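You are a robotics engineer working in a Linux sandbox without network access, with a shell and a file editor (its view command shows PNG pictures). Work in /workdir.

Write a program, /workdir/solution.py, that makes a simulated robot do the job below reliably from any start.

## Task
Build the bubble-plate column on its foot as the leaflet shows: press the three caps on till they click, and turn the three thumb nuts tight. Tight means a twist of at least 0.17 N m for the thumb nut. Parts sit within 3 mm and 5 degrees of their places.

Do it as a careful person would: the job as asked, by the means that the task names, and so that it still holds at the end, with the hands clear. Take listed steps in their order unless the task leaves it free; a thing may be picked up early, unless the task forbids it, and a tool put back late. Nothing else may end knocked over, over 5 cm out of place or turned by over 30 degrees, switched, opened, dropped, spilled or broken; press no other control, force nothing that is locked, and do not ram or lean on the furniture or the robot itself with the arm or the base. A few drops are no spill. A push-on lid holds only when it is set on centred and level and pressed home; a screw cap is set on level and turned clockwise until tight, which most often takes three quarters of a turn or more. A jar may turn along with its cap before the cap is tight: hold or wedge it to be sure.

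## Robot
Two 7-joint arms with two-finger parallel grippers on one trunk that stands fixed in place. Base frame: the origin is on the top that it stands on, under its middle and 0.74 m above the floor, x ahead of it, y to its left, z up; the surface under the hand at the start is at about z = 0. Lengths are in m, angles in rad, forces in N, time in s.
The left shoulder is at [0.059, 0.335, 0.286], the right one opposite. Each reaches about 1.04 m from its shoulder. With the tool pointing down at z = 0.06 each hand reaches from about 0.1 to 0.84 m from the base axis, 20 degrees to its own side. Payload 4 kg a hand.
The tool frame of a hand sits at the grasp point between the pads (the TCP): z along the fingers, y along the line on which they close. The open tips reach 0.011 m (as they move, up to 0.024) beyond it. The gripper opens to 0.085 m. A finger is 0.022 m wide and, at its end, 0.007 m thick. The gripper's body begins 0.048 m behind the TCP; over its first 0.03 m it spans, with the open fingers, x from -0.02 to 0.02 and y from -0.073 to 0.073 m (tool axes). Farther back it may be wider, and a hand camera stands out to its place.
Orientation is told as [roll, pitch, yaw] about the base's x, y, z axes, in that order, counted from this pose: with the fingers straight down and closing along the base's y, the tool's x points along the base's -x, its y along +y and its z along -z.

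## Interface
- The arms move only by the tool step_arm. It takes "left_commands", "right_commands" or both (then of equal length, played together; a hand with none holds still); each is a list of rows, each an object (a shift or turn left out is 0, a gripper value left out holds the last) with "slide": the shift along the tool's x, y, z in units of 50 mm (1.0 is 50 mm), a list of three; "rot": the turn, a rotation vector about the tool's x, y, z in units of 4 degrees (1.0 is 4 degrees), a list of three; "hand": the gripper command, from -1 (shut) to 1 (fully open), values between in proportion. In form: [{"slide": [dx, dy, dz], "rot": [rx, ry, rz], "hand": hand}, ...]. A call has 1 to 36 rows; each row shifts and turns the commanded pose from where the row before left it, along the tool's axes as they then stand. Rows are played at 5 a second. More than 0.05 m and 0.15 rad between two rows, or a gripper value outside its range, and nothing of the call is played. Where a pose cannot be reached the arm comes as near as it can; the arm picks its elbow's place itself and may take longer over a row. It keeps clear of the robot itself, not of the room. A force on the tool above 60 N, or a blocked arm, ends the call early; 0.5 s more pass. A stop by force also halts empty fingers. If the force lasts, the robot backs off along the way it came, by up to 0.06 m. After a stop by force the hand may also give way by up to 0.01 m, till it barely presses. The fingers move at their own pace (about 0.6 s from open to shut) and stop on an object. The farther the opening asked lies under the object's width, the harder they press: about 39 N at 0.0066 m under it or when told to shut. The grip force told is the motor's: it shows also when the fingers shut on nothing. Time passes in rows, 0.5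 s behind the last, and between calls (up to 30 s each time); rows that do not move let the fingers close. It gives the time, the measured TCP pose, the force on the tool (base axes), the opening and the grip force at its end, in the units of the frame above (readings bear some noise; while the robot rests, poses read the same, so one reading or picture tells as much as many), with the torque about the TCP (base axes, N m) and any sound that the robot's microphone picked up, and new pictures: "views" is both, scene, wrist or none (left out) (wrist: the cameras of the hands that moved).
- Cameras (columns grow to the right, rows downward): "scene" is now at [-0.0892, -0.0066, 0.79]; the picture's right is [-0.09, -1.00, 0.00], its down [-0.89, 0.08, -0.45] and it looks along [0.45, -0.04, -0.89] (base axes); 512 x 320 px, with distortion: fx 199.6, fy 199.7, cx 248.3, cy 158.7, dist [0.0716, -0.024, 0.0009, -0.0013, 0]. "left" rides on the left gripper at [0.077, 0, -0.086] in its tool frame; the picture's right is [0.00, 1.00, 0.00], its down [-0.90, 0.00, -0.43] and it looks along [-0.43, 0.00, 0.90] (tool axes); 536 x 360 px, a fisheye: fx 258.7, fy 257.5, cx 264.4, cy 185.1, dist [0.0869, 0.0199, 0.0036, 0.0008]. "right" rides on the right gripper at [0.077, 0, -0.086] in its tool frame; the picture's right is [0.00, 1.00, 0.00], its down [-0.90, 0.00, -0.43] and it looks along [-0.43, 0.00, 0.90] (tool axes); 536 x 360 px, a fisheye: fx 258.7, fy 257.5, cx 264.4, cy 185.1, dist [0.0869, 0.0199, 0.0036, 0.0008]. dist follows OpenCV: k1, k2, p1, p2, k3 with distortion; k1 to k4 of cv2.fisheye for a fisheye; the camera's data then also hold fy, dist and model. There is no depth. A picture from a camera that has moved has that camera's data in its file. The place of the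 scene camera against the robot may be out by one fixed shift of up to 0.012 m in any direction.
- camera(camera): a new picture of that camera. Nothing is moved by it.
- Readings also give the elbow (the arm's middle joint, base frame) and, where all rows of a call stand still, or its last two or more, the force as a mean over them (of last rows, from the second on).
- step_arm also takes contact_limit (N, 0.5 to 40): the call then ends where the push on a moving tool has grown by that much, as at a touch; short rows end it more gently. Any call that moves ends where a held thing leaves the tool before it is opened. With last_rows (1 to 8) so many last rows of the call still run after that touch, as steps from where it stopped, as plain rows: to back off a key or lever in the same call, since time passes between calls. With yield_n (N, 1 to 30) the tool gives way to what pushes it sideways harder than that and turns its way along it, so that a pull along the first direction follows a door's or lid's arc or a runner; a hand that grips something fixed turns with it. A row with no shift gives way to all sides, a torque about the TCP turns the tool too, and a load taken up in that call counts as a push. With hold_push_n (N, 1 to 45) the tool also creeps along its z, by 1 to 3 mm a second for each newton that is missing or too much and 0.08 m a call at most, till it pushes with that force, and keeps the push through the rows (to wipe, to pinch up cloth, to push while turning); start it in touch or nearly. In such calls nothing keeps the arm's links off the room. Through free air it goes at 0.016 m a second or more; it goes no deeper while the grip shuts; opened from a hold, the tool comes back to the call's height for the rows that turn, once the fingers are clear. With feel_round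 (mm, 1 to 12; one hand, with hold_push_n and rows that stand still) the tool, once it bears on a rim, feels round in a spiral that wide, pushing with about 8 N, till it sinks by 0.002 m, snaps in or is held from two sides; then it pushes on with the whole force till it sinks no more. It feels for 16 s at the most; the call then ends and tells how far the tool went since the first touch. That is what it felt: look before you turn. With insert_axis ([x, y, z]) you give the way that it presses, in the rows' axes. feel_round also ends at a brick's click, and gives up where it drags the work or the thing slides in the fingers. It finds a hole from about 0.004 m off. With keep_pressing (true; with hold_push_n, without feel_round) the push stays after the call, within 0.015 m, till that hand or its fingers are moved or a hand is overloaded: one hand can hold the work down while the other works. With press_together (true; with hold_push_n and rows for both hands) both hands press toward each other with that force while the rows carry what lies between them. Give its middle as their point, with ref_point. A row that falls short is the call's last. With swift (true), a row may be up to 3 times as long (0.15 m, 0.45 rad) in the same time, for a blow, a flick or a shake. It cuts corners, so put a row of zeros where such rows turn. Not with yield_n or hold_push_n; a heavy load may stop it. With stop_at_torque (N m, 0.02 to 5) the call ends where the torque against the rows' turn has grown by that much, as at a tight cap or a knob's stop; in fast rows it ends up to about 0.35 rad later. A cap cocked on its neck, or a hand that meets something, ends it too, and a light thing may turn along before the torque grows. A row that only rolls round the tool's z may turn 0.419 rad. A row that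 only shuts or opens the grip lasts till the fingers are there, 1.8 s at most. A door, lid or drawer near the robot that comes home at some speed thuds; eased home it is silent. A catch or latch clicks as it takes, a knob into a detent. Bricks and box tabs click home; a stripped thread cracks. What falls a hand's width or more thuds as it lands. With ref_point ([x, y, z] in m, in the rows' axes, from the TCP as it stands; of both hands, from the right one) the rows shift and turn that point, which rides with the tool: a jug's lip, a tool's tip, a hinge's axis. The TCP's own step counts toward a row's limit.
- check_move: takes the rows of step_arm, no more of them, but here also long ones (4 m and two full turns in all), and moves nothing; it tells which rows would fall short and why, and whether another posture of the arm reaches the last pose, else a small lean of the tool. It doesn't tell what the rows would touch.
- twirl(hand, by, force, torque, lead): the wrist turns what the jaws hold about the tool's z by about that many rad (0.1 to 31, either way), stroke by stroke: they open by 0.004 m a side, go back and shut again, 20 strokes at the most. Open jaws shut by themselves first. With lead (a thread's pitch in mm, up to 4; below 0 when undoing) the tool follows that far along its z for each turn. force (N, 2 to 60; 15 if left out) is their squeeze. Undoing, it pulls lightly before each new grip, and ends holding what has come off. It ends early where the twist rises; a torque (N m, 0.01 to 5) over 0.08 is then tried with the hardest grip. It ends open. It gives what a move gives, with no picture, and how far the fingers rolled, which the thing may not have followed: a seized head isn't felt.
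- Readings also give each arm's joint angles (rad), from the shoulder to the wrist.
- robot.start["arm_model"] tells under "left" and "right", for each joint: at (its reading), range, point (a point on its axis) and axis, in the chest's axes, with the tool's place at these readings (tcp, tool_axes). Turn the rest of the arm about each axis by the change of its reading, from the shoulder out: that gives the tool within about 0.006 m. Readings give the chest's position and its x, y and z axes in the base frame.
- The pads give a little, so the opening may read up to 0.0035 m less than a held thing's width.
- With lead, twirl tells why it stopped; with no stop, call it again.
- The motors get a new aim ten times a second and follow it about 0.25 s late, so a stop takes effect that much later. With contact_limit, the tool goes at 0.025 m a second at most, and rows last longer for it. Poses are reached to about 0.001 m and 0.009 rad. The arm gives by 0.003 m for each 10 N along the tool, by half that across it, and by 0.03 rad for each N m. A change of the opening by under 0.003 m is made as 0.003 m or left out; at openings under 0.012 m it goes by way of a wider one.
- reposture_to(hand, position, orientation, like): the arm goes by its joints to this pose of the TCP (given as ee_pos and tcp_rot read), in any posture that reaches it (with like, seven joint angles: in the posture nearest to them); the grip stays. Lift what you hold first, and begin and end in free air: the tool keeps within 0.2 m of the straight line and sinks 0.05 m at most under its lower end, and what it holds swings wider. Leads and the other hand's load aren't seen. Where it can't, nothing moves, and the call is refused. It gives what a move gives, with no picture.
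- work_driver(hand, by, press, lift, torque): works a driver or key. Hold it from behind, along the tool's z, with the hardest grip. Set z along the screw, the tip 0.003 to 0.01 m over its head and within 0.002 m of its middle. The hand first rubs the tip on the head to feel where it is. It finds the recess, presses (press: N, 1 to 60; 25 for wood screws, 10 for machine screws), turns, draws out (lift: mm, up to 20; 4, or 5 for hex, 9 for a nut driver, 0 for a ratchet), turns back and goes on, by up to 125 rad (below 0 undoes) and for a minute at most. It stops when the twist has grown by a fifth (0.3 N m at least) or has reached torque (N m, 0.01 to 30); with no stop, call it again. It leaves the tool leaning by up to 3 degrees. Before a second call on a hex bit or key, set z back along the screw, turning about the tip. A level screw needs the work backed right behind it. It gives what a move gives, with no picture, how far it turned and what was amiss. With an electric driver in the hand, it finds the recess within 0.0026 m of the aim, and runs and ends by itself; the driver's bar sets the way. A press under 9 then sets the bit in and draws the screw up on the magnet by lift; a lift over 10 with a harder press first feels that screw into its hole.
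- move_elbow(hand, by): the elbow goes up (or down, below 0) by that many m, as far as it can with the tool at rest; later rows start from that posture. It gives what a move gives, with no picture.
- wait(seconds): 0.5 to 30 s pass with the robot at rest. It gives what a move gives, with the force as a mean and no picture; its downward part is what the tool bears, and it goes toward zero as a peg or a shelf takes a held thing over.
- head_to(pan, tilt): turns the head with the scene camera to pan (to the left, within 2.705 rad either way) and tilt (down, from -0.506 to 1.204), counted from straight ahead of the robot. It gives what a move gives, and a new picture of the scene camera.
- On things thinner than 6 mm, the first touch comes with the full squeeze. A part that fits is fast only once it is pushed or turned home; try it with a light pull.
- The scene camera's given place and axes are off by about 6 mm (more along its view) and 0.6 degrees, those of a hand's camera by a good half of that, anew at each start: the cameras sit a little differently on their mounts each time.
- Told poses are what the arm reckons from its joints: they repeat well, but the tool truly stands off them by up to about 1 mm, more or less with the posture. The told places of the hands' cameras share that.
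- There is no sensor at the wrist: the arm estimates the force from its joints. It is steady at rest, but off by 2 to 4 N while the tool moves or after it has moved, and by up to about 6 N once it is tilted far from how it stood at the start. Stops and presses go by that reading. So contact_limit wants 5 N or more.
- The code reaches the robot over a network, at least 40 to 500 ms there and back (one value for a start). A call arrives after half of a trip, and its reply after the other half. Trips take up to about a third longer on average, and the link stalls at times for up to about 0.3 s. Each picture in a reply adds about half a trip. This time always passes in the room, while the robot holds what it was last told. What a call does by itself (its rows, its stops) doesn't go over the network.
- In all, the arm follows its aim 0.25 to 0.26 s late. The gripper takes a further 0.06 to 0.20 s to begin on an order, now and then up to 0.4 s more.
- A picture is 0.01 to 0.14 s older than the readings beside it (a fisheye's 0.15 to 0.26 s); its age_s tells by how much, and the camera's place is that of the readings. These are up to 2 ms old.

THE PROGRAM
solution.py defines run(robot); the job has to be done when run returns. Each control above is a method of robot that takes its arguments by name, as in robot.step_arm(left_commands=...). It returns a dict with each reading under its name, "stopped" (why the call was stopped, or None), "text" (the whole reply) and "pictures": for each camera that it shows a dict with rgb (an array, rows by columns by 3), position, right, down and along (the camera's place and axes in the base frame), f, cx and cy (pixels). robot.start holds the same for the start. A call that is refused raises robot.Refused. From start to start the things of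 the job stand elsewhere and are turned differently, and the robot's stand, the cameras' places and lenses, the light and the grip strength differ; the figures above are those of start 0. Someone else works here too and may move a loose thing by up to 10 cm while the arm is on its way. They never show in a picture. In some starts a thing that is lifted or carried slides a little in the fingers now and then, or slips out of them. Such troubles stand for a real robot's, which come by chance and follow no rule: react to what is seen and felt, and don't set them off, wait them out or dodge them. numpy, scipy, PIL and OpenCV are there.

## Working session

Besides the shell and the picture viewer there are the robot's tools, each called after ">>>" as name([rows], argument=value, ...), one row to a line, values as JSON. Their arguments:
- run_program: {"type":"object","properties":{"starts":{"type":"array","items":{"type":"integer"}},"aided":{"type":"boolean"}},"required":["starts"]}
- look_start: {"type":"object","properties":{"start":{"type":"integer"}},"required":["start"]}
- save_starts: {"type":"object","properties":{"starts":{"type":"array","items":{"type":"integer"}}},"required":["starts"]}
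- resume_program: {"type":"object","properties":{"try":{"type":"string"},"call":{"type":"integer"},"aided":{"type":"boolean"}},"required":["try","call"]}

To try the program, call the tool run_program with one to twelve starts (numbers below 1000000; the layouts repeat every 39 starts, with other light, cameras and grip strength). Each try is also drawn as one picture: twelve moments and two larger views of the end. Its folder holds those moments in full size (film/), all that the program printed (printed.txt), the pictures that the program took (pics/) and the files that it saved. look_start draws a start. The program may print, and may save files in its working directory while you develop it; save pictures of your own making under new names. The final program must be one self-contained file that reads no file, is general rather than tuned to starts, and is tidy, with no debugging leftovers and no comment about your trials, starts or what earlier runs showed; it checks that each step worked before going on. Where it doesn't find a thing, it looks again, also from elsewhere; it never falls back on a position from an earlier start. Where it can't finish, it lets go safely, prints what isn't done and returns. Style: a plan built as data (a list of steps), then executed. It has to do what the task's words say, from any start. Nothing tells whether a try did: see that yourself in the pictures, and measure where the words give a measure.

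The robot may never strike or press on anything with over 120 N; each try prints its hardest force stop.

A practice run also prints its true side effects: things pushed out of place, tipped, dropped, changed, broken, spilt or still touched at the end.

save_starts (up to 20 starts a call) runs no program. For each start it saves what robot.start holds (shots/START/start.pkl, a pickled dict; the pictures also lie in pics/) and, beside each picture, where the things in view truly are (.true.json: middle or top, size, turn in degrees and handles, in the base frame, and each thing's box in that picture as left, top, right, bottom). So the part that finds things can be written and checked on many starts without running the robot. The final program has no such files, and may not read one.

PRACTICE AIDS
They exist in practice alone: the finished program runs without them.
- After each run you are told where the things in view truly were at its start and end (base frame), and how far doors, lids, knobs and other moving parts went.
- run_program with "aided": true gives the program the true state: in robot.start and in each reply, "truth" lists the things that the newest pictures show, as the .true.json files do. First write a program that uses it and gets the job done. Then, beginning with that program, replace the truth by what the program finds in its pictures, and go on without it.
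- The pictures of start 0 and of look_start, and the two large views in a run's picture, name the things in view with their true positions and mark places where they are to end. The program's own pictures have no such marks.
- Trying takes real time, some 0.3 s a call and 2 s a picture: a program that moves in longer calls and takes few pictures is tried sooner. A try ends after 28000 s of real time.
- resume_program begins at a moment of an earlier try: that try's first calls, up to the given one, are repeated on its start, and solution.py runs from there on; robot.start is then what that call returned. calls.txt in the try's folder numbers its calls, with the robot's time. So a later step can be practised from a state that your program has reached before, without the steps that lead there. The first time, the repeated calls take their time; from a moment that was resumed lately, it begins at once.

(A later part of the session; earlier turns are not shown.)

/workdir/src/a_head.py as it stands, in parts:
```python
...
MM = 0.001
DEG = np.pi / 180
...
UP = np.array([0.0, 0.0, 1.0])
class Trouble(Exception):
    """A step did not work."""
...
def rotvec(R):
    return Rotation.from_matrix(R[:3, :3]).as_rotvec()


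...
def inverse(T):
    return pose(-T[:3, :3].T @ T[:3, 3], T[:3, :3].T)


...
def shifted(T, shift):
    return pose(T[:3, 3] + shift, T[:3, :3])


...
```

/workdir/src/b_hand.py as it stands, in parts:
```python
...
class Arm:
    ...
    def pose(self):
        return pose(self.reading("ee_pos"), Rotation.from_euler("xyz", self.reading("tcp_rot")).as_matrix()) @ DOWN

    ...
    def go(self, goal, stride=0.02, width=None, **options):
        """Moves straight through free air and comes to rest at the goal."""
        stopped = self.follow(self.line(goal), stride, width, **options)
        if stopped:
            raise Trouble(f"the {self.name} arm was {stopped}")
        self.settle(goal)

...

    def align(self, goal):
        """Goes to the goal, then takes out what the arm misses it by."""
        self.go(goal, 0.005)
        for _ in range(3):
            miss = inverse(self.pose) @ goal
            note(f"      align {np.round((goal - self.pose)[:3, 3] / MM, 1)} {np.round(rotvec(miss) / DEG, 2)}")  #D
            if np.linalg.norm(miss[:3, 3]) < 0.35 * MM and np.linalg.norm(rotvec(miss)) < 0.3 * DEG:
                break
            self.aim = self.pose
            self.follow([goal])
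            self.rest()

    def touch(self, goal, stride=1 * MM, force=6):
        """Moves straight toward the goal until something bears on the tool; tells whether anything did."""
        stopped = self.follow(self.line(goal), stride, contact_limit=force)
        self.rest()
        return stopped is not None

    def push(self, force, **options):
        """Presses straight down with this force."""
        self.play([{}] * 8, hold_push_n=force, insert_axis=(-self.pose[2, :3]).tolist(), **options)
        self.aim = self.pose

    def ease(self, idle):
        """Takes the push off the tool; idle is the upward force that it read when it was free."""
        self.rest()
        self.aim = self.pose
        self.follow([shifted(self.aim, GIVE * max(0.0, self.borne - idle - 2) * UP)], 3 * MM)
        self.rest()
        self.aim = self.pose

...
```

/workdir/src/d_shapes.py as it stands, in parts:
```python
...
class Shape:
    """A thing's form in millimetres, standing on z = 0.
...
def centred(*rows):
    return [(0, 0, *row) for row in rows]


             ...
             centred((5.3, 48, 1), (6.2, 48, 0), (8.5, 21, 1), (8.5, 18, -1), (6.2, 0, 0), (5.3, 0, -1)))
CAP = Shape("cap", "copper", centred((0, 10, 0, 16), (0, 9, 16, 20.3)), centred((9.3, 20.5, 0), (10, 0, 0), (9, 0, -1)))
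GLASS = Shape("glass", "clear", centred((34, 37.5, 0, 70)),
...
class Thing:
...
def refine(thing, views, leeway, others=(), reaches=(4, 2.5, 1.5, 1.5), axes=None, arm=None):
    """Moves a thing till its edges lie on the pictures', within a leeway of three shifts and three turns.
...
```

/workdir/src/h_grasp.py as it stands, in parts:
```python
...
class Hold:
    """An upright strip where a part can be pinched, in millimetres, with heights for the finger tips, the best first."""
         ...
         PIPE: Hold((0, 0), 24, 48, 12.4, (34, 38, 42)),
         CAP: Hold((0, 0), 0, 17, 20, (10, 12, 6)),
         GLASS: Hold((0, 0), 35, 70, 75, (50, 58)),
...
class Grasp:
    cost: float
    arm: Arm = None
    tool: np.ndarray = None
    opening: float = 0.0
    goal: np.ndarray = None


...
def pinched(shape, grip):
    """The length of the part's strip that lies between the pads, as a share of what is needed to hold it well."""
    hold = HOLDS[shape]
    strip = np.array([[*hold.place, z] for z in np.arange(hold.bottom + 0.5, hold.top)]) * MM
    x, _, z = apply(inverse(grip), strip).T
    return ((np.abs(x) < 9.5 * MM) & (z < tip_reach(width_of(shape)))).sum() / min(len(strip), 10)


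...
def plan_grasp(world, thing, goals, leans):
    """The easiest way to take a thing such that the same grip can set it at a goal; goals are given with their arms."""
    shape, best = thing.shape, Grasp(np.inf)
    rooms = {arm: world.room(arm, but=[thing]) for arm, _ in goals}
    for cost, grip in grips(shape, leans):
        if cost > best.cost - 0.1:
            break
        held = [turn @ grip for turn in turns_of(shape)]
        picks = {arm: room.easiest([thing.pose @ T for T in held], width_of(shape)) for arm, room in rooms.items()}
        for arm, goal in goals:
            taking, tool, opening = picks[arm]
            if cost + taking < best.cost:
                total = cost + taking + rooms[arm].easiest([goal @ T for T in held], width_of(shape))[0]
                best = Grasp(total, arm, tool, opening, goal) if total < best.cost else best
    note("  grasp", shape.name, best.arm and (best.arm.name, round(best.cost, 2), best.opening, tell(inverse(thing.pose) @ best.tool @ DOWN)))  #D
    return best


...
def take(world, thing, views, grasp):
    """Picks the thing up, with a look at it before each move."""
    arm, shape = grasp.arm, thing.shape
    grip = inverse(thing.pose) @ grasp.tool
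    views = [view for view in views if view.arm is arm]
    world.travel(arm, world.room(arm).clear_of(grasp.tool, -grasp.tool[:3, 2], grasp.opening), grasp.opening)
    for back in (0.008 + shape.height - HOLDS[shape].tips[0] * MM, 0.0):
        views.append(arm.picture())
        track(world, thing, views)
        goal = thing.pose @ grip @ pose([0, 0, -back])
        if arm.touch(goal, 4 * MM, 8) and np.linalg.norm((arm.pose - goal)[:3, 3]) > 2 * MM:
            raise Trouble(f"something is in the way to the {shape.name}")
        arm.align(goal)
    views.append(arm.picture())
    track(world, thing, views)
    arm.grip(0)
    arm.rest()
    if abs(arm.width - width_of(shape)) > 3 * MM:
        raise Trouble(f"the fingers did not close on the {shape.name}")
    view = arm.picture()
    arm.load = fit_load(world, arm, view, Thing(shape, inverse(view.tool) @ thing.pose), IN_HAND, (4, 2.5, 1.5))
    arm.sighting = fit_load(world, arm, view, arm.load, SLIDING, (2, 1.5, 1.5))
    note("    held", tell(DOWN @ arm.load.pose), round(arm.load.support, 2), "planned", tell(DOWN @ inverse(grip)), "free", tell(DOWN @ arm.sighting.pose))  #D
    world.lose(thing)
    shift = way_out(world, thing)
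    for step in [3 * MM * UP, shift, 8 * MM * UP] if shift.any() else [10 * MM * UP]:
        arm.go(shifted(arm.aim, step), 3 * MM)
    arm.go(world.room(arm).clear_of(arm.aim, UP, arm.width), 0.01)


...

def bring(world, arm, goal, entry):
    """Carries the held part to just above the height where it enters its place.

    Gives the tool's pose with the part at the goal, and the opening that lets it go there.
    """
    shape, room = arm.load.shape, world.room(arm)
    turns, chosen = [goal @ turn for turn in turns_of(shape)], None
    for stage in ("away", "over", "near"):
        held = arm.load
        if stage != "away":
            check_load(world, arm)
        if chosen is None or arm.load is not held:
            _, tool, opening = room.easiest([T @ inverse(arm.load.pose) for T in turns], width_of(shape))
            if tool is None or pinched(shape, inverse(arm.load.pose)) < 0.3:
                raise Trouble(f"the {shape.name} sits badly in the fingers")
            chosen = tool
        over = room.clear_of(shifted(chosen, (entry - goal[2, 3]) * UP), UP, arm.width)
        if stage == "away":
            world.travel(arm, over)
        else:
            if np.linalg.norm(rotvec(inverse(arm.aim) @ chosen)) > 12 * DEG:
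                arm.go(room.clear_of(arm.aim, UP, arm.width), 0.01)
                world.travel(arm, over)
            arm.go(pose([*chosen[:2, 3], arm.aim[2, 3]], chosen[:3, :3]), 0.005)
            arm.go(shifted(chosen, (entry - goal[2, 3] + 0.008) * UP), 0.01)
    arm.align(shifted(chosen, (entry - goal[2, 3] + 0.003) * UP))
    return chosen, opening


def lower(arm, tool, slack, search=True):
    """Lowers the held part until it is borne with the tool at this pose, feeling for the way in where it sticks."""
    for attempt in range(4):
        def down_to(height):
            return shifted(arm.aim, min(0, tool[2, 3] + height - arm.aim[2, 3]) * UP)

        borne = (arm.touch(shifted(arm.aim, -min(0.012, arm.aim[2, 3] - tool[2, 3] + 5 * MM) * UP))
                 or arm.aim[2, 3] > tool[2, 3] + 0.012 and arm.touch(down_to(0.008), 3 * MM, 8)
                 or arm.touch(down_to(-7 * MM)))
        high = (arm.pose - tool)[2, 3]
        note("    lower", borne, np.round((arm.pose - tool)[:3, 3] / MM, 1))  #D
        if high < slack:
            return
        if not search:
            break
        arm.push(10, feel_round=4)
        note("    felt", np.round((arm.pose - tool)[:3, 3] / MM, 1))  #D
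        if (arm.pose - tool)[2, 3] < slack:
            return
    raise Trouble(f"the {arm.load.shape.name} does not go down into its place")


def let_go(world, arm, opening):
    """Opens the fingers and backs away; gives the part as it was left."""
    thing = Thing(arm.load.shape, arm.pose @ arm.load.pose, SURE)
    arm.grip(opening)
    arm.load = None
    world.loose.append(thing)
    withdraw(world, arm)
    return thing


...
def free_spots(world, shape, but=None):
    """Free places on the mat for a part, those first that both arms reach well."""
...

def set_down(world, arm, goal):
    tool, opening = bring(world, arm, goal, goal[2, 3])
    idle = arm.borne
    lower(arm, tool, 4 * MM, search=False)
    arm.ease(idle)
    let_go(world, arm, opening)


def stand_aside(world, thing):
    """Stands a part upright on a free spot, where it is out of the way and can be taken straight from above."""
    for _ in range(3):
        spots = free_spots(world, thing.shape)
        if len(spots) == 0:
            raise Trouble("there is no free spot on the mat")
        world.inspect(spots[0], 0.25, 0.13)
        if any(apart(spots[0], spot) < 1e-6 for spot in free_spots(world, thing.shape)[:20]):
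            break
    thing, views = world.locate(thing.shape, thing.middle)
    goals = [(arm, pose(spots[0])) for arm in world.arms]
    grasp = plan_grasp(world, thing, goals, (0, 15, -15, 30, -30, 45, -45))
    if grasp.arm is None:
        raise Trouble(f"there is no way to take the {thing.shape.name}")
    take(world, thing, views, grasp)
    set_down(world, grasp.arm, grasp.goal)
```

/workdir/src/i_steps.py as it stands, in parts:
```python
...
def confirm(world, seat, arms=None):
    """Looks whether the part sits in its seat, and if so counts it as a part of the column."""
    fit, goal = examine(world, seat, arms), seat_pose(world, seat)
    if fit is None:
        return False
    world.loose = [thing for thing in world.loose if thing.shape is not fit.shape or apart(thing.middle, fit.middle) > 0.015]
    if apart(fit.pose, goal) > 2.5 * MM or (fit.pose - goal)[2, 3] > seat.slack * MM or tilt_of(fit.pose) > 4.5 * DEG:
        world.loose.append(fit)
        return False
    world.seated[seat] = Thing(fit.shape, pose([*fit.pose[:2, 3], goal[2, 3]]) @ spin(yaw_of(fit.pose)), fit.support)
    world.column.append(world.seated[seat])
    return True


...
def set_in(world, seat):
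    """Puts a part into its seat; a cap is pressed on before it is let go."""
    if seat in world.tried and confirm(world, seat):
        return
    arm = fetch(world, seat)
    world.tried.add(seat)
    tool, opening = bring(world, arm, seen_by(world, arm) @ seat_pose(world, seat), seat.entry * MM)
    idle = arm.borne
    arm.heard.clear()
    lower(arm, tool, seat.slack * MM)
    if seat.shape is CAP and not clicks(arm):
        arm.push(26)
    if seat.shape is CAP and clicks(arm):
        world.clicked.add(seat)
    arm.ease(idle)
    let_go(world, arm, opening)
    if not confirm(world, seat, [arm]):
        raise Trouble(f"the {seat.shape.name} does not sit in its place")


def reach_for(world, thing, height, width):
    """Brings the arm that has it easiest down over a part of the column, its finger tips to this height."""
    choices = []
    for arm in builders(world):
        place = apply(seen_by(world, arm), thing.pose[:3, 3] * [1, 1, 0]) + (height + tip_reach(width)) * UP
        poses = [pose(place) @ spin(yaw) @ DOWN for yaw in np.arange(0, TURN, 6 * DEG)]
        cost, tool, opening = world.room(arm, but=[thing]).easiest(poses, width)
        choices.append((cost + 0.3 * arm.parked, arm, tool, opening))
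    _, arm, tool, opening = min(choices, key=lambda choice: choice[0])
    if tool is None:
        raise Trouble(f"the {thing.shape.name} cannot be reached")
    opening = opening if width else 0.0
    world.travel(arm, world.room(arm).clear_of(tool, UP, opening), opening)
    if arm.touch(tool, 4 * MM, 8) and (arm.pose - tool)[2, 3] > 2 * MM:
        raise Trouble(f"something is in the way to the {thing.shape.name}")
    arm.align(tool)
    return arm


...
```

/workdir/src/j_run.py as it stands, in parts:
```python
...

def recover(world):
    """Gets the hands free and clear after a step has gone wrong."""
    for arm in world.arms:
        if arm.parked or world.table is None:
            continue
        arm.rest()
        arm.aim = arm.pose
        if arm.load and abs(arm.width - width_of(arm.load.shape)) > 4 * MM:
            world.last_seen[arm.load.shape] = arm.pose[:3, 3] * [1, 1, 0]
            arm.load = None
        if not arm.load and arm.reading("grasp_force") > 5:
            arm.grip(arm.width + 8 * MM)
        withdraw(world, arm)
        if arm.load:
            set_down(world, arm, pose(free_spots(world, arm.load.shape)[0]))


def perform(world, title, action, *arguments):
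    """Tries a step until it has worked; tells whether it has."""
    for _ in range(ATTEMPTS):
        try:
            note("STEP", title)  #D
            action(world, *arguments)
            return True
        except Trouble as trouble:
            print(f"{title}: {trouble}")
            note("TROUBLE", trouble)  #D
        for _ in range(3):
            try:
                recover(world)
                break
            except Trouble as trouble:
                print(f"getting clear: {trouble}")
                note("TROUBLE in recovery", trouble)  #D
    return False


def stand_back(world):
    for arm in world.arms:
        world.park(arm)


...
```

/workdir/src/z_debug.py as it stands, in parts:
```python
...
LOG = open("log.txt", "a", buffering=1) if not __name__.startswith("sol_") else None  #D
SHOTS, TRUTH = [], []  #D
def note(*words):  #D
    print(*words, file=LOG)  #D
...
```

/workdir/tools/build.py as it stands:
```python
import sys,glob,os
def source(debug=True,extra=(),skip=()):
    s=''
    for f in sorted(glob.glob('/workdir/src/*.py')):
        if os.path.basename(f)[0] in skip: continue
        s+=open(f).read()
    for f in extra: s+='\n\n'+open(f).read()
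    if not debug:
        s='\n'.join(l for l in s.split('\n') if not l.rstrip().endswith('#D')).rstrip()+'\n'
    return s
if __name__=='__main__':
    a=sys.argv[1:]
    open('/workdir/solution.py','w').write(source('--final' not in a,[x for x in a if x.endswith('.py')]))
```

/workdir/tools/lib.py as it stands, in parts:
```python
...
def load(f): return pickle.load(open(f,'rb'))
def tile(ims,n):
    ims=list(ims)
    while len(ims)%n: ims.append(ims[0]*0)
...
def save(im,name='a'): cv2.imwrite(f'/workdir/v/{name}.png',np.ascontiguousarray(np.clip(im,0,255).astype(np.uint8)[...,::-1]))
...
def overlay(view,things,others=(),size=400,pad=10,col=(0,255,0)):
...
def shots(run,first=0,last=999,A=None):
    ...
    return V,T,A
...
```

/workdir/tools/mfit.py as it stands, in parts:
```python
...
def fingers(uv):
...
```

```bash
cd /workdir && cat > tools/lg.sh <<'E'
#!/bin/bash
# usage: lg.sh run from_pattern nlines [all]
f=/workdir/runs/$1/log.txt
if [ "$4" = all ]; then sed -n "/$2/,\$p" $f | grep -v "picture v" | head -$3 | sed 's/  */ /g; s/step_arm //' | cut -c1-230
else sed -n "/$2/,\$p" $f | grep -v "^      " | head -$3 | sed 's/  */ /g' | cut -c1-210; fi
E
chmod +x tools/lg.sh; sed -i 's/^SHOTS, TRUTH = \[\], \[\]  #D/SHOTS, TRUTH = [], []; np.set_printoptions(suppress=True, legacy="1.25")  #D/' src/z_debug.py; tools/lg.sh 027_start25 "STEP slide" 75 all
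```

```text
STEP slide the plate down the rods
 [199] r=6 p [343.8 153.2 180. ] yaw 135.3 tilt 0.3 F [-0.1, -2.1, -0.7] w 0.0851 q [ 1.2 0.7 0.2 1.3 -0.1 1.2 -1.7] 
 [200] r=2 p [343.9 153.6 110. ] yaw 135.2 tilt 0.2 F [0.2, -1.2, 0.6] w 0.0851 q [ 1.1 0.8 0.2 1.4 -0.2 1. -1.7] 
 [207] r=24 p [353.9 138.7 110.3] yaw -119.8 tilt 0.4 F [-2.0, 0.4, 0.3] w 0.0851 q [ 0.9 0.8 -0.3 1.4 0.2 1. -0.1] 
 [213] r=24 p [368.3 143.9 111. ] yaw -14.6 tilt 0.3 F [-0.8, -0.9, -1.0] w 0.0851 q [ 0.6 0.9 -0.7 1.3 0.6 1.1 1.5] 
 [215] move_elbow hand=right by=0.25 p [368.4 143.7 110.5] yaw -14.7 tilt 0.3 F [0.2, -1.8, 1.0] w 0.0851 q [ 1. 0.8 -0. 1.3 0. 1. 1.9] 
 [217] r=1 p [370.6 142.6 109. ] yaw -15.2 tilt 0.3 F [-0.5, -0.7, 0.9] w 0.0851 q [ 1. 0.8 -0. 1.3 0. 1. 1.9] 
 again plate [359.2 149.7 18.2] yaw 17.0 tilt 0.2 0.74
 grasp plate ('right', np.float64(0.13), 0.0604, '[-5.1 -8.9 31.6] yaw -120.0 tilt 0.0')
 [224] r=20 p [357.5 141. 105.8] yaw -103.4 tilt 0.1 F [-0.2, -1.0, -0.3] w 0.0604 q [ 1.2 0.8 0.4 1.4 -0.3 1. 0.6] 
 track plate [ 0.1 -0.1 -0.3] 0.8 0.8
 -> [359.3 149.7 18.1] yaw 17.0 tilt 0.2 TRUE-EST [-0.3 0.3 -0.4] yaw -73.0 tilt 0
 [228] r=10 contact_limit=8 p [357.1 139.9 67.1] yaw -103.3 tilt 0.3 F [-0.1, -0.1, 1.2] w 0.06 q [ 1.2 0.8 0.3 1.4 -0.3 0.9 0.6] 
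 [230] r=1 p [357.1 140.1 67.7] yaw -103.3 tilt 0.2 F [-0.4, -0.1, 1.3] w 0.06 q [ 1.2 0.8 0.3 1.4 -0.3 0.9 0.6] 
 align [-0.2 -0.2 -1. ] [-0.08 0.05 -0.28]
 [232] r=1 p [357. 139.8 66.7] yaw -102.8 tilt 0.2 F [-0.6, -1.2, 0.3] w 0.06 q [ 1.2 0.8 0.3 1.4 -0.3 0.9 0.6] 
 align [-0.1 -0. -0.1] [-0.08 -0.01 0.24]
 track plate [ 0.1 -0.1 0.1] 0.78 0.78
 -> [359.3 149.6 18.2] yaw 17.0 tilt 0.2 TRUE-EST [-0.3 0.3 -0.4] yaw -73.0 tilt 0
 [234] r=5 contact_limit=8 p [357.1 139.4 49.4] yaw -102.8 tilt 0.2 F [-0.3, -1.9, 2.5] w 0.06 q [ 1.2 0.9 0.3 1.4 -0.3 0.9 0.6] 
 [236] r=1 p [357.1 139.4 49.5] yaw -102.8 tilt 0.2 F [-0.2, -1.7, 2.7] w 0.06 q [ 1.2 0.9 0.3 1.4 -0.3 0.9 0.6] 
 align [-0.1 0.3 0.4] [-0.06 0.02 0.23]
 [238] r=1 p [357.1 139.4 49.4] yaw -102.8 tilt 0.2 F [-0.3, -1.8, 2.7] w 0.06 q [ 1.2 0.9 0.3 1.4 -0.3 0.9 0.6] 
 align [-0.1 0.3 0.4] [-0.06 0.02 0.23]
 [240] r=1 p [357.1 140.7 50.6] yaw -103.3 tilt 0.5 F [0.1, -1.3, 0.8] w 0.06 q [ 1.2 0.9 0.3 1.4 -0.3 0.9 0.6] 
 align [-0.1 -1. -0.6] [ 0.34 -0.04 -0.28]
 [242] r=1 p [356.3 139.4 50.5] yaw -103.3 tilt 0.2 F [0.1, -0.8, 0.5] w 0.06 q [ 1.2 0.9 0.3 1.4 -0.3 0.9 0.6] 
 track plate [-0.1 -0.2 0.1] 0.73 0.73
 -> [359.3 149.6 18.2] yaw 16.9 tilt 0.2 TRUE-EST [-0.3 0.4 -0.5] yaw -73.0 tilt 0
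 [245] r=1 p [356.6 139.2 49.6] yaw -102.9 tilt 0.2 F [0.0, -1.7, 1.9] w 0.0448 q [ 1.2 0.9 0.3 1.4 -0.3 0.9 0.6] 
 held [-10.6 0.1 -31.3] yaw 119.6 tilt 0.1 0.72 planned [-10.2 -0. -31.6] yaw 120.0 tilt 0.0 free [-10.6 0.1 -31.3] yaw 119.5 tilt 0.2
 [247] r=2 p [356.6 139.4 51.6] yaw -102.9 tilt 0.3 F [0.2, -1.9, -1.6] w 0.0448 q [ 1.2 0.9 0.3 1.4 -0.3 0.9 0.6] 
 [249] r=1 p [356.6 139.5 51.7] yaw -102.9 tilt 0.2 F [0.3, -1.8, -1.7] w 0.0448 q [ 1.2 0.9 0.3 1.4 -0.3 0.9 0.6] 
 [251] r=3 p [356.6 139.2 61.1] yaw -102.8 tilt 0.2 F [-0.1, -1.3, -4.7] w 0.0448 q [ 1.2 0.8 0.3 1.4 -0.3 0.9 0.6] 
 [254] r=7 p [356.4 140. 120.8] yaw -102.9 tilt 0.2 F [-0.1, -2.3, -4.4] w 0.0448 q [ 1.2 0.8 0.4 1.4 -0.3 1.1 0.6] 
TROUBLE the plate sits badly in the fingers
 [258] r=5 p [357.1 139.2 132.3] yaw -102.9 tilt 0.2 F [-1.4, -1.6, -3.7] w 0.0448 q [ 1.2 0.8 0.4 1.4 -0.3 1.1 0.6] 
 [258] r=1 p [357. 139.2 132.2] yaw -102.9 tilt 0.2 F [-1.3, -1.5, -3.7] w 0.0448 q [ 1.2 0.8 0.4 1.4 -0.3 1.1 0.6] 
TROUBLE in recovery the plate sits badly in the fingers
 [262] r=5 p [356.7 138.9 144.7] yaw -102.9 tilt 0.2 F [-0.8, -0.4, -4.2] w 0.0448 q [ 1.2 0.7 0.4 1.3 -0.3 1.1 0.5] 
 [263] r=1 p [356.7 139. 144.5] yaw -102.9 tilt 0.2 F [-0.7, -0.6, -4.0] w 0.0448 q [ 1.2 0.7 0.4 1.3 -0.3 1.1 0.5] 
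TROUBLE in recovery the plate sits badly in the fingers
 [266] r=5 p [356.6 139.8 157. ] yaw -102.9 tilt 0.2 F [-0.5, -1.1, -2.5] w 0.0448 q [ 1.2 0.7 0.4 1.3 -0.3 1.1 0.5] 
 [267] r=1 p [356.5 139.8 156.7] yaw -102.9 tilt 0.2 F [-0.7, -1.1, -2.5] w 0.0448 q [ 1.2 0.7 0.4 1.3 -0.3 1.1 0.5] 
TROUBLE in recovery the plate sits badly in the fingers
STEP slide the plate down the rods
 [270] r=1 p [356.4 139.1 180.2] yaw -102.9 tilt 0.1 F [-0.8, -1.5, -0.9] w 0.0851 q [ 1.2 0.7 0.4 1.3 -0.3 1.2 0.5] 
 [274] r=18 p [338.5 -13. 180.5] yaw -29.9 tilt 0.2 F [0.9, 0.2, 0.3] w 0.0851 q [ 0.9 0.4 0.1 1.8 -0. 0.9 1.8] 
 [275] r=1 p [337.7 -12.5 174.7] yaw -30.0 tilt 0.1 F [1.6, -0.1, 1.2] w 0.0851 q [ 0.9 0.4 0.1 1.8 -0. 0.9 1.8] 
 [281] r=24 p [332.1 2.6 174.4] yaw -135.1 tilt 0.2 F [-0.5, -0.2, 0.2] w 0.0851 q [ 1.3 0.5 0.5 1.8 -0.3 1. 0.2] 
 [284] r=1 p [333.3 1.8 180.1] yaw -135.1 tilt 0.0 F [-0.6, -0.4, 0.0] w 0.0851 q [ 1.3 0.4 0.5 1.8 -0.3 1. 0.2] 
 [289] r=23 p [337.4 3.5 180.2] yaw 119.7 tilt 0.3 F [-0.1, -1.6, -0.1] w 0.0851 q [ 1.5 0.6 1. 1.8 -0.6 1.1 -1.4] 
 [291] move_elbow hand=right by=0.25 p [337.6 3.7 180.5] yaw 119.9 tilt 0.3 F [0.6, -1.3, 0.5] w 0.0851 q [ 1. 0.4 0.2 1.8 -0.1 1. -1.8] 
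 [292] r=1 p [337.6 3.8 174.5] yaw 119.9 tilt 0.4 F [1.1, -1.2, 0.1] w 0.0851 q [ 1. 0.4 0.2 1.8 -0.1 1. -1.8] 
 examined plate [ 0.2 -0.1 -3. ] yaw -0.6 tilt 0.6 0.32 TRUE-EST [ 15.5 145.1 -27.2] yaw -64.0 tilt 0
STEP put the pipe into the plate
 [294] r=1 p [337.2 3.3 181.2] yaw 119.9 tilt 0.3 F [0.7, -0.6, -0.7] w 0.0851 q [ 1. 0.4 0.2 1.8 -0.1 1. -1.8] 
 [299] r=21 p [232.8 276.9 180. ] yaw 149.7 tilt 0.2 F [-0.8, -2.6, -0.1] w 0.0851 q [ 1.3 0.9 0.1 0.9 -0.1 1.4 -1.8] 
 [300] r=3 p [233.1 277.7 119.2] yaw 149.7 tilt 0.1 F [0.1, -0.8, 1.6] w 0.0851 q [ 1.3 0.9 0.1 1. -0.1 1.2 -1.8] 
 [302] r=1 p [232.1 276.5 118.5] yaw 150.2 tilt 0.0 F [0.3, -0.7, 1.9] w 0.0851 q [ 1.3 0.9 0.1 1. -0.1 1.2 -1.8] 
 [308] r=24 p [244.1 269.6 118.9] yaw -104.8 tilt 0.0 F [-1.0, -0.7, 0.0] w 0.0851 q [ 1.1 0.9 -0.3 1. 0.3 1.2 -0.1] 
 [315] r=24 p [253.1 273.9 118.2] yaw 0.1 tilt 0.2 F [0.1, -1.4, 0.4] w 0.0851 q [ 1. 1. -0.7 1. 0.6 1.3 1.6] 
 [317] move_elbow hand=right by=0.25 p [253. 274.1 118.7] yaw -0.0 tilt 0.2 F [0.0, -1.0, -0.3] w 0.0851 q [ 1.1 1. -0.3 1. 0.2 1.2 1.8] 
 again cap [270.2 333.3 0.6] yaw -0.0 tilt 0.1 0.47
 again pipe [244.2 279. 0.3] yaw -0.0 tilt 0.4 0.56
 grasp pipe ('right', np.float64(0.76), 0.0284, '[ 0. -0. 62.5] yaw -148.0 tilt 0.0')
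 [330] r=33 p [243.7 277.8 118.4] yaw -148.0 tilt 0.5 F [0.3, -1.0, 0.1] w 0.0289 q [ 1.4 0.9 0.3 1. -0.2 1.2 -0.6] 
 track pipe [0. 0. 0.] 0.63 0.62
 -> [244.2 279. 0.3] yaw 0.0 tilt 0.4 TRUE-EST [-0.3 0.1 -0.3] yaw 130.0 tilt 0
 [334] r=10 contact_limit=8 p [243.6 278. 84.9] yaw -147.9 tilt 0.5 F [-0.1, -1.2, 2.2] w 0.0289 q [ 1.4 1. 0.3 1. -0.2 1.2 -0.6] 
 [336] r=1 p [243.8 277.9 85.2] yaw -147.9 tilt 0.5 F [-0.3, -0.9, 2.5] w 0.0289 q [ 1.4 1. 0.3 1. -0.2 1.2 -0.6] 
 align [ 0.7 0.6 -0.4] [-0.04 -0.07 0.12]
 [338] r=1 p [244.6 278.8 85.2] yaw -147.9 tilt 0.5 F [-0.1, -1.0, 1.1] w 0.0289 q [ 1.4 1. 0.3 1. -0.2 1.2 -0.6] 
 align [ 0. -0.4 -0.5] [-0.04 -0.07 0.12]
 [340] r=1 p [244.5 278.4 85.4] yaw -147.9 tilt 0.5 F [0.5, -0.5, 0.6] w 0.0289 q [ 1.4 1. 0.3 1. -0.2 1.2 -0.6] 
```

```bash
cd /workdir && tools/lg.sh 027_start25 "STEP put the pipe" 60 | tail -n +8
```

```text
 -> [244.2 279.1 0.3] yaw 0.0 tilt 0.3 TRUE-EST [-0.2 -0. -0.3] yaw 130.0 tilt 0
 track pipe [-0.1 0.2 0. ] 0.71 0.71
 -> [2.441e+02 2.791e+02 2.000e-01] yaw 0.0 tilt 0.1 TRUE-EST [-0.1 -0.1 -0.2] yaw 130.0 tilt 0
 held [ 0. -0. -62.6] yaw 147.9 tilt 0.3 0.64 planned [ -0. -0. -62.5] yaw 148.0 tilt 0.0 free [ 0.3 0. -63.1] yaw 147.9 tilt 0.4
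 load [-0.2 0.3 0.5] [-0.6 0.5 -0. ] 0.64 0.57 TRUE-EST [ 0.4 0.4 -0.2] yaw 158.0 tilt 0
 load [ 0.7 -0.1 -1.1] [ 0.1 -0.4 0. ] 0.64 0.68 TRUE-EST [ 0.3 -0.2 0.2] yaw 158.0 tilt 0
 lower False [ 0.6 0.1 -6.7]
 examined pipe [ 0.9 -1.6 -2.3] yaw 0.0 tilt 0.8 0.35 TRUE-EST [ -1.1 1.5 -22.7] yaw 90.0 tilt 0
STEP set cap 1 on its riser
 again cap [4.905e+02 7.000e-01 4.000e-01] yaw -0.0 tilt 0.2 0.43
 grasp cap ('right', np.float64(0.76), 0.036, '[-0.4 4. 34.3] yaw -84.0 tilt 0.0')
 track cap [ 0.5 -1.1 -0.1] 0.5 0.5
 -> [4.908e+02 3.000e-01 6.000e-01] yaw 0.0 tilt 0.3 TRUE-EST [-0.8 -0.4 0.3] yaw -110.0 tilt 0
 track cap [-0. -0.5 -0.3] 0.42 0.42
 -> [4.908e+02 2.000e-01 4.000e-01] yaw 0.0 tilt 0.5 TRUE-EST [-0.8 -0.2 0.4] yaw -110.0 tilt 0
 track cap [ 0.2 -0.2 -0.3] 0.54 0.54
 -> [ 4.908e+02 -1.000e-01 -0.000e+00] yaw 0.0 tilt 0.8 TRUE-EST [-1. 0.1 0.9] yaw -110.0 tilt 0
 held [ 4.5 0.6 -34.9] yaw 84.0 tilt 0.4 0.46 planned [ 4. -0. -34.3] yaw 84.0 tilt 0.0 free [ 6.2 0.4 -37.8] yaw 84.0 tilt 4.2
 load [-0.3 -0.4 0.5] [-0.1 1. 0. ] 0.66 0.7 TRUE-EST [-0.9 -0.1 0.7] yaw -110.0 tilt 1
 load [ 0. -0. 0.1] [0.2 0.8 0. ] 0.7 0.77 TRUE-EST [-0. 0.1 1.3] yaw -111.0 tilt 1
 lower False [-0.4 -0.4 -6.8]
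 examined cap [ 0. -0.8 -2.4] yaw 0.0 tilt 1.7 0.21 TRUE-EST [ 6.9 -0.7 -39.8] yaw -108.0 tilt 0
TROUBLE the cap does not sit in its place
STEP set cap 1 on its riser
 examined cap [ 1.5 -0.2 -3.8] yaw -0.0 tilt 2.3 0.34 TRUE-EST [ 5.9 -1. -38.4] yaw -108.0 tilt 0
STEP press cap 1 till it clicks
TROUBLE the cap does not click
STEP press cap 1 till it clicks
TROUBLE the cap does not click
STEP press cap 1 till it clicks
TROUBLE the cap does not click
STEP press cap 1 till it clicks
TROUBLE the cap does not click
STEP press cap 1 till it clicks
TROUBLE the cap does not click
STEP press cap 1 till it clicks
TROUBLE the cap does not click
STEP take the hands away
END 5 20 45
```

```bash
cd /workdir && grep -n "picture v\|STEP\|track cap\|held\| load" runs/027_start25/log.txt | sed -n '/STEP set cap 1/,$p' | head -24 | cut -c1-60; cat > /tmp/t2.py <<'E'
import sys; sys.path.insert(0,'/workdir/tools')
from lib import *
a=int(sys.argv[1])
V,T,A=shots('027_start25',a,a+8)
for v in V: v.arm.camera_fix=v.fix
cap=Thing(CAP,pose([0.4903,0.0,0]))
ims=[overlay(v,[cap],size=400,pad=12) for v in V[:7]]
save(tile(ims+[cv2.resize(V[6].lens['rgb'],(400,400))],4))
E
```

```text
262:STEP set cap 1 on its riser
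265:      picture v052 right
269:      picture v053 right
272:      picture v054 right
279:      picture v055 right
280:    track cap [ 0.5 -1.1 -0.1] 0.5 0.5
290:      picture v056 right
291:    track cap [-0.  -0.5 -0.3] 0.42 0.42
298:      picture v057 right
299:    track cap [ 0.2 -0.2 -0.3] 0.54 0.54
302:      picture v058 right
303:    held [  4.5   0.6 -34.9] yaw 84.0 tilt 0.4 0.46 plan
311:      picture v059 right
312:    load [-0.3 -0.4  0.5] [-0.1  1.   0. ] 0.66 0.7 TRUE
315:      picture v060 right
316:    load [ 0.  -0.   0.1] [0.2 0.8 0. ] 0.7 0.77 TRUE-ES
337:      picture v061 right
339:      picture v062 right
342:      picture v063 right
347:STEP set cap 1 on its riser
349:      picture v064 right
351:      picture v065 right
354:      picture v066 right
356:STEP press cap 1 till it clicks
```

```bash
cd /workdir && python3 /tmp/t2.py 52
```

```text
(no output)
```

View /workdir/v/a.png

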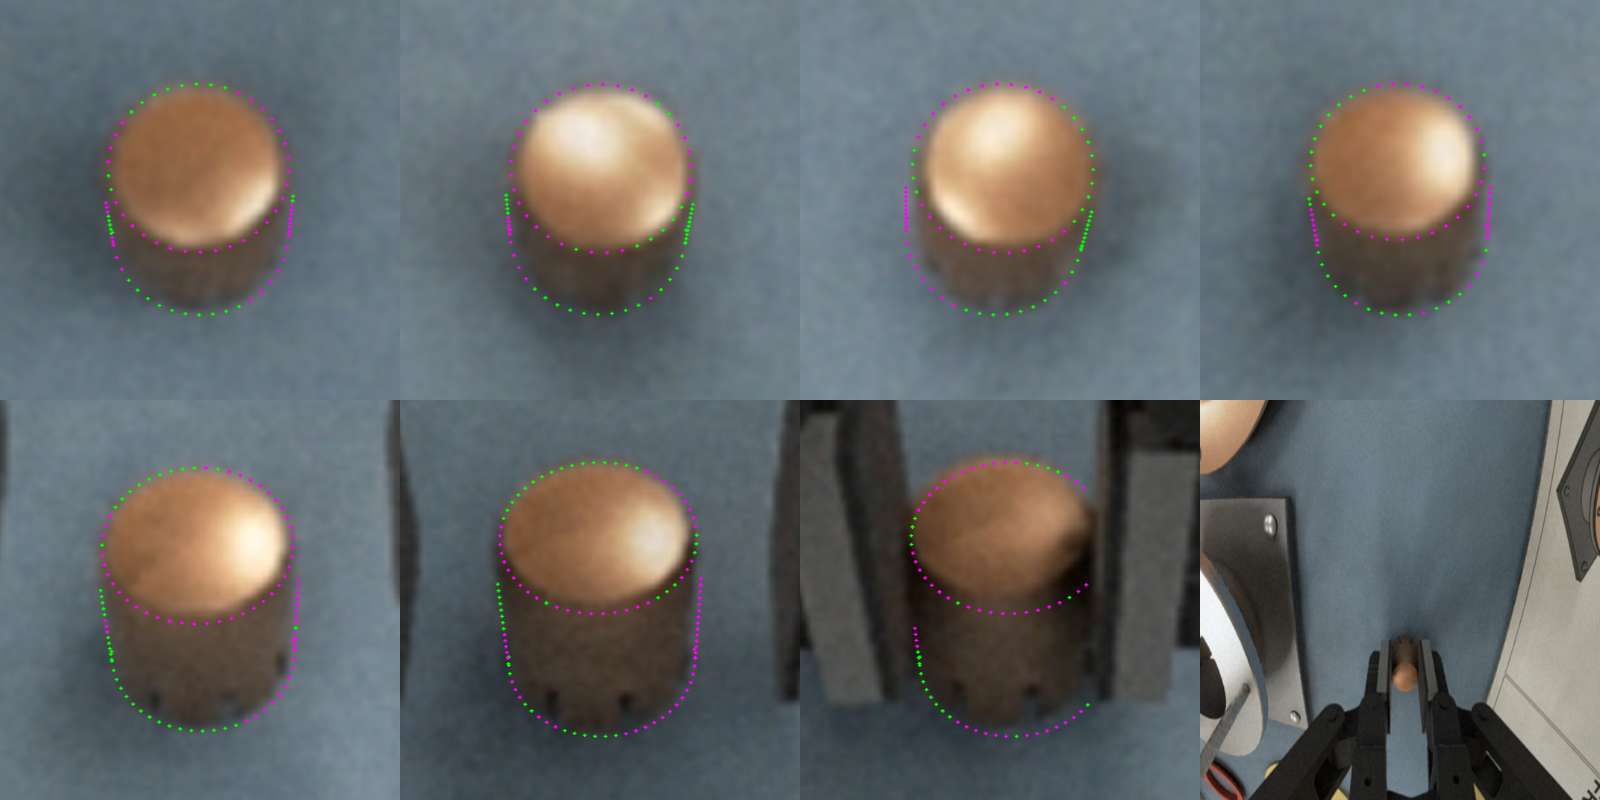

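```bash
cd /workdir && cat > tools/ed.py <<'E'
def sub(f,a,b):
    f='/workdir/src/'+[x for x in __import__('os').listdir('/workdir/src') if x.startswith(f+'_')][0]
    s=open(f).read(); assert s.count(a)==1,(f,a[:60],s.count(a)); open(f,'w').write(s.replace(a,b))
def cut(f,a,b,new=''):
    f='/workdir/src/'+[x for x in __import__('os').listdir('/workdir/src') if x.startswith(f+'_')][0]
    s=open(f).read(); assert s.count(a)==1,(f,a[:60],s.count(a)); i=s.index(a); j=s.index(b,i+1) if b else len(s); open(f,'w').write(s[:i]+new+s[j:])
E
cat > /tmp/t3.py <<'E'
import sys; sys.path.insert(0,'/workdir/tools')
from lib import *
from scipy.optimize import minimize
V,T,A=shots('027_start25',52,58)
for v in V: v.arm.camera_fix=v.fix
res=[]
for rc in (9.2,9.4,9.6,9.8):
  for r,z in itertools.product((8.4,8.7,9.0,9.3),(20,20.5,21,21.5)):
    sh=Shape("cap","copper",centred((0,rc,0,17),(0,r-0.3,17,z-0.2)),centred((r,z,0),(rc,0,0)))
    t=refine(Thing(sh,pose([0.4903,0,0])),V,np.array([.02,.02,0,0,0,0]),(),(2,1.5))
    each=[refine(t,[v],np.array([.02,.02,0,0,0,0]),(),(1.5,)) for v in V]
    res.append((round(t.support,3),rc,r,z,np.round(t.pose[:2,3]*1e3,2),np.round(np.std([e.pose[:2,3] for e in each],axis=0)*1e3,2)))
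for r in sorted(res,key=lambda r:-r[0])[:8]: print(r)
E
python3 /tmp/t3.py
```

```text
(0.785, 9.6, 8.4, 21.5, array([490.55,   0.29]), array([0.19, 0.16]))
(0.77, 9.6, 8.4, 21, array([490.57,   0.13]), array([0.18, 0.17]))
(0.765, 9.4, 8.4, 21.5, array([490.51,   0.34]), array([0.22, 0.2 ]))
(0.757, 9.6, 8.7, 21, array([490.56,   0.15]), array([0.17, 0.16]))
(0.751, 9.6, 8.7, 21.5, array([490.54,   0.26]), array([0.18, 0.13]))
(0.736, 9.4, 8.4, 21, array([490.54,   0.2 ]), array([0.19, 0.17]))
(0.731, 9.4, 8.7, 21.5, array([490.5 ,   0.33]), array([0.18, 0.17]))
(0.727, 9.8, 8.4, 21.5, array([490.59,   0.26]), array([0.18, 0.13]))
```

```bash
cd /workdir && python3 - <<'E'
import sys; sys.path.insert(0,'tools')
from ed import *
sub('d','''CAP = Shape("cap", "copper", centred((0, 10, 0, 16), (0, 9, 16, 20.3)), centred((9.3, 20.5, 0), (10, 0, 0), (9, 0, -1)))''',
 '''CAP = Shape("cap", "copper", centred((0, 9.6, 0, 18), (0, 8.2, 18, 21)), centred((8.5, 21.2, 0), (9.6, 0, 0), (8.6, 0, -1)))''')
cut('b','    def align(self, goal):','    def touch(','''    def creep(self, goal, stride=2 * MM, force=8):
        """Moves gently to a goal close by, and takes out on the way what the arm has missed its last aim by."""
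        self.aim = self.pose
        if self.touch(goal, stride, force) and np.linalg.norm((self.pose - goal)[:3, 3]) > 2.5 * MM:
            raise Trouble(f"something is in the way of the {self.name} hand")
        note(f"      crept {np.round((goal - self.pose)[:3, 3] / MM, 1)} {np.round(rotvec(inverse(self.pose) @ goal) / DEG, 2)}")  #D

''')
sub('h','''    tool: np.ndarray = None
''','''    tool: np.ndarray = None
    grip: np.ndarray = None
''')
sub('h','Grasp(total, arm, tool, opening, goal)','Grasp(total, arm, tool, grip, opening, goal)')
sub('h','CAP: Hold((0, 0), 0, 17, 20, (10, 12, 6))','CAP: Hold((0, 0), 0, 19, 19.6, (10, 12, 6))')
sub('h','''    arm, shape = grasp.arm, thing.shape
    grip = inverse(thing.pose) @ grasp.tool
''','''    arm, shape, grip = grasp.arm, thing.shape, grasp.grip
    thing.pose = grasp.tool @ inverse(grip)
''')
sub('h','''        goal = thing.pose @ grip @ pose([0, 0, -back])
        if arm.touch(goal, 4 * MM, 8) and np.linalg.norm((arm.pose - goal)[:3, 3]) > 2 * MM:
            raise Trouble(f"something is in the way to the {shape.name}")
        arm.align(goal)
''','''        arm.creep(thing.pose @ grip @ pose([0, 0, -back]), 4 * MM if back else 2 * MM)
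''')
sub('h','''def bring(world, arm, goal, entry):''','''def bring(world, arm, goal, entry, blind=False):''')
sub('h','''        if stage != "away":
            check_load''','''        if stage != "away" and not blind:
            check_load''')
sub('h','''            if tool is None or pinched(shape, inverse(arm.load.pose)) < 0.3:''','''            if tool is None:''')
sub('h','''            arm.go(shifted(chosen, (entry - goal[2, 3] + 0.008) * UP), 0.01)
    arm.align(shifted(chosen, (entry - goal[2, 3] + 0.003) * UP))
''','''            arm.creep(shifted(chosen, (entry - goal[2, 3] + (0.01 if stage == "over" else 0.004)) * UP), 4 * MM)
''')
cut('h','def lower(','def let_go','''def lower(arm, tool, slack, searches=0):
    """Lowers the held part until it is borne with the tool at this pose, feeling for the way in where it sticks."""
    def height():
        return (arm.pose - tool)[2, 3]

    arm.aim, track = arm.pose, tool
    for attempt in range(searches + 1):
        if attempt:
            arm.push(10, feel_round=4)
            track = arm.aim
            note("    felt", np.round((arm.pose - tool)[:3, 3] / MM, 1))  #D
        ends = [(max(height() - 0.012, 0), MM), (0.008, 3 * MM), (-slack - 4 * MM, MM)]
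        for end, stride in ends if not attempt or height() > slack else ():
            if end < height() and arm.touch(pose([*track[:2, 3], tool[2, 3] + end], track[:3, :3]), stride):
                break
        note("    lower", np.round((arm.pose - tool)[:3, 3] / MM, 1))  #D
        if height() < -slack - 2 * MM:
            raise Trouble(f"nothing bears the {arm.load.shape.name}")
        if height() < slack:
            return
    raise Trouble(f"the {arm.load.shape.name} does not go down into its place")


''')
cut('h','def set_down(','def stand_aside','''def set_down(world, arm, goal, blind=False):
    """Puts the held part on the mat; blind, it does so without knowing just how the part sits in the fingers."""
    slack = 0.03 if blind else 4 * MM
    tool, opening = bring(world, arm, goal, goal[2, 3] + slack, blind)
    idle = arm.borne
    lower(arm, tool, slack)
    arm.ease(idle)
    let_go(world, arm, opening)


''')
sub('i','lower(arm, tool, seat.slack * MM)','lower(arm, tool, seat.slack * MM, searches=3)')
sub('i','(fit.pose - goal)[2, 3] > seat.slack * MM or','abs(fit.pose - goal)[2, 3] > seat.slack * MM or')
sub('i','''    if arm.touch(tool, 4 * MM, 8) and (arm.pose - tool)[2, 3] > 2 * MM:
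        raise Trouble(f"something is in the way to the {thing.shape.name}")
    arm.align(tool)
''','''    arm.creep(shifted(tool, 0.014 * UP), 4 * MM)
    arm.creep(tool)
''')
sub('j','def recover(world):','def recover(world, blind):')
sub('j','pose(free_spots(world, arm.load.shape)[0]))','pose(free_spots(world, arm.load.shape)[0]), blind)')
cut('j','        for _ in range(3):\n            try:\n                recover','def stand_back','''        if not any(get_clear(world, blind) for blind in (False, True, True)):
            break
    return False


''')
sub('j','def perform(world','''def get_clear(world, blind):
    try:
        recover(world, blind)
        return True
    except Trouble as trouble:
        print(f"getting clear: {trouble}")
        note("TROUBLE in recovery", trouble)  #D
        return False


def perform(world''')
E
python3 tools/build.py
```

```text
(no output)
```

>>> run_program(starts=[25], aided=true)

```text
start 25: the program ran to its end; ended at 1795 s after 936 calls; force stops 0; side effects: column nut0 is still touched; picture: runs/028_start25/film.png
truly, at the start (base frame, m): bubble plate middle [0.359, 0.15, 0.027], turned -73.0 degrees; overflow pipe middle [0.244, 0.279, 0.024], turned 130.0 degrees; sight glass middle [0.169, -0.031, 0.035], turned -169.0 degrees; red gasket middle [0.226, -0.218, 0.005], turned -104.0 degrees; brass flange middle [0.384, -0.187, 0.018], turned 74.0 degrees; bubble cap middle [0.27, 0.334, 0.011], turned -28.0 degrees; bubble cap middle [0.175, 0.098, 0.011], turned -64.0 degrees; bubble cap middle [0.49, 0.0, 0.011], turned -110.0 degrees; thumb nut middle [0.241, -0.428, 0.008], turned -14.0 degrees; thumb nut middle [0.372, -0.3, 0.008], turned -169.0 degrees; thumb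 nut middle [0.401, -0.402, 0.008], turned -123.0 degrees; leaflet middle [0.663, 0.0, 0.133], turned -90.0 degrees; plate rest middle [0.359, 0.15, 0.009], turned -88.0 degrees; peg block middle [0.38, 0.32, 0.015], turned -90.0 degrees
truly, at the end (base frame, m): bubble plate middle [0.34, 0.0, 0.057], turned -90.0 degrees; overflow pipe middle [0.34, 0.001, 0.057], turned -50.0 degrees; sight glass middle [0.341, 0.001, 0.086], turned -68.0 degrees; red gasket middle [0.341, 0.002, 0.119], turned 7.0 degrees; brass flange middle [0.34, 0.0, 0.142], turned 150.0 degrees; bubble cap middle [0.35, -0.017, 0.062], turned 77.0 degrees; bubble cap middle [0.32, 0.0, 0.062], turned 172.0 degrees; bubble cap middle [0.35, 0.018, 0.062], turned 14.0 degrees; thumb nut middle [0.158, -0.601, 0.36], turned -55.0 degrees; thumb nut middle [0.313, 0.047, 0.137], turned -72.0 degrees; thumb nut middle [0.394, 0.0, 0.137], turned -13.0 degrees
set nut 3 on its rod: the nut sits badly in the fingers
getting clear: the nut sits badly in the fingers
getting clear: the nut sits badly in the fingers
getting clear: the nut sits badly in the fingers
Not done: set nut 3 on its rod; run nut 3 down; turn the three nuts tight
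```

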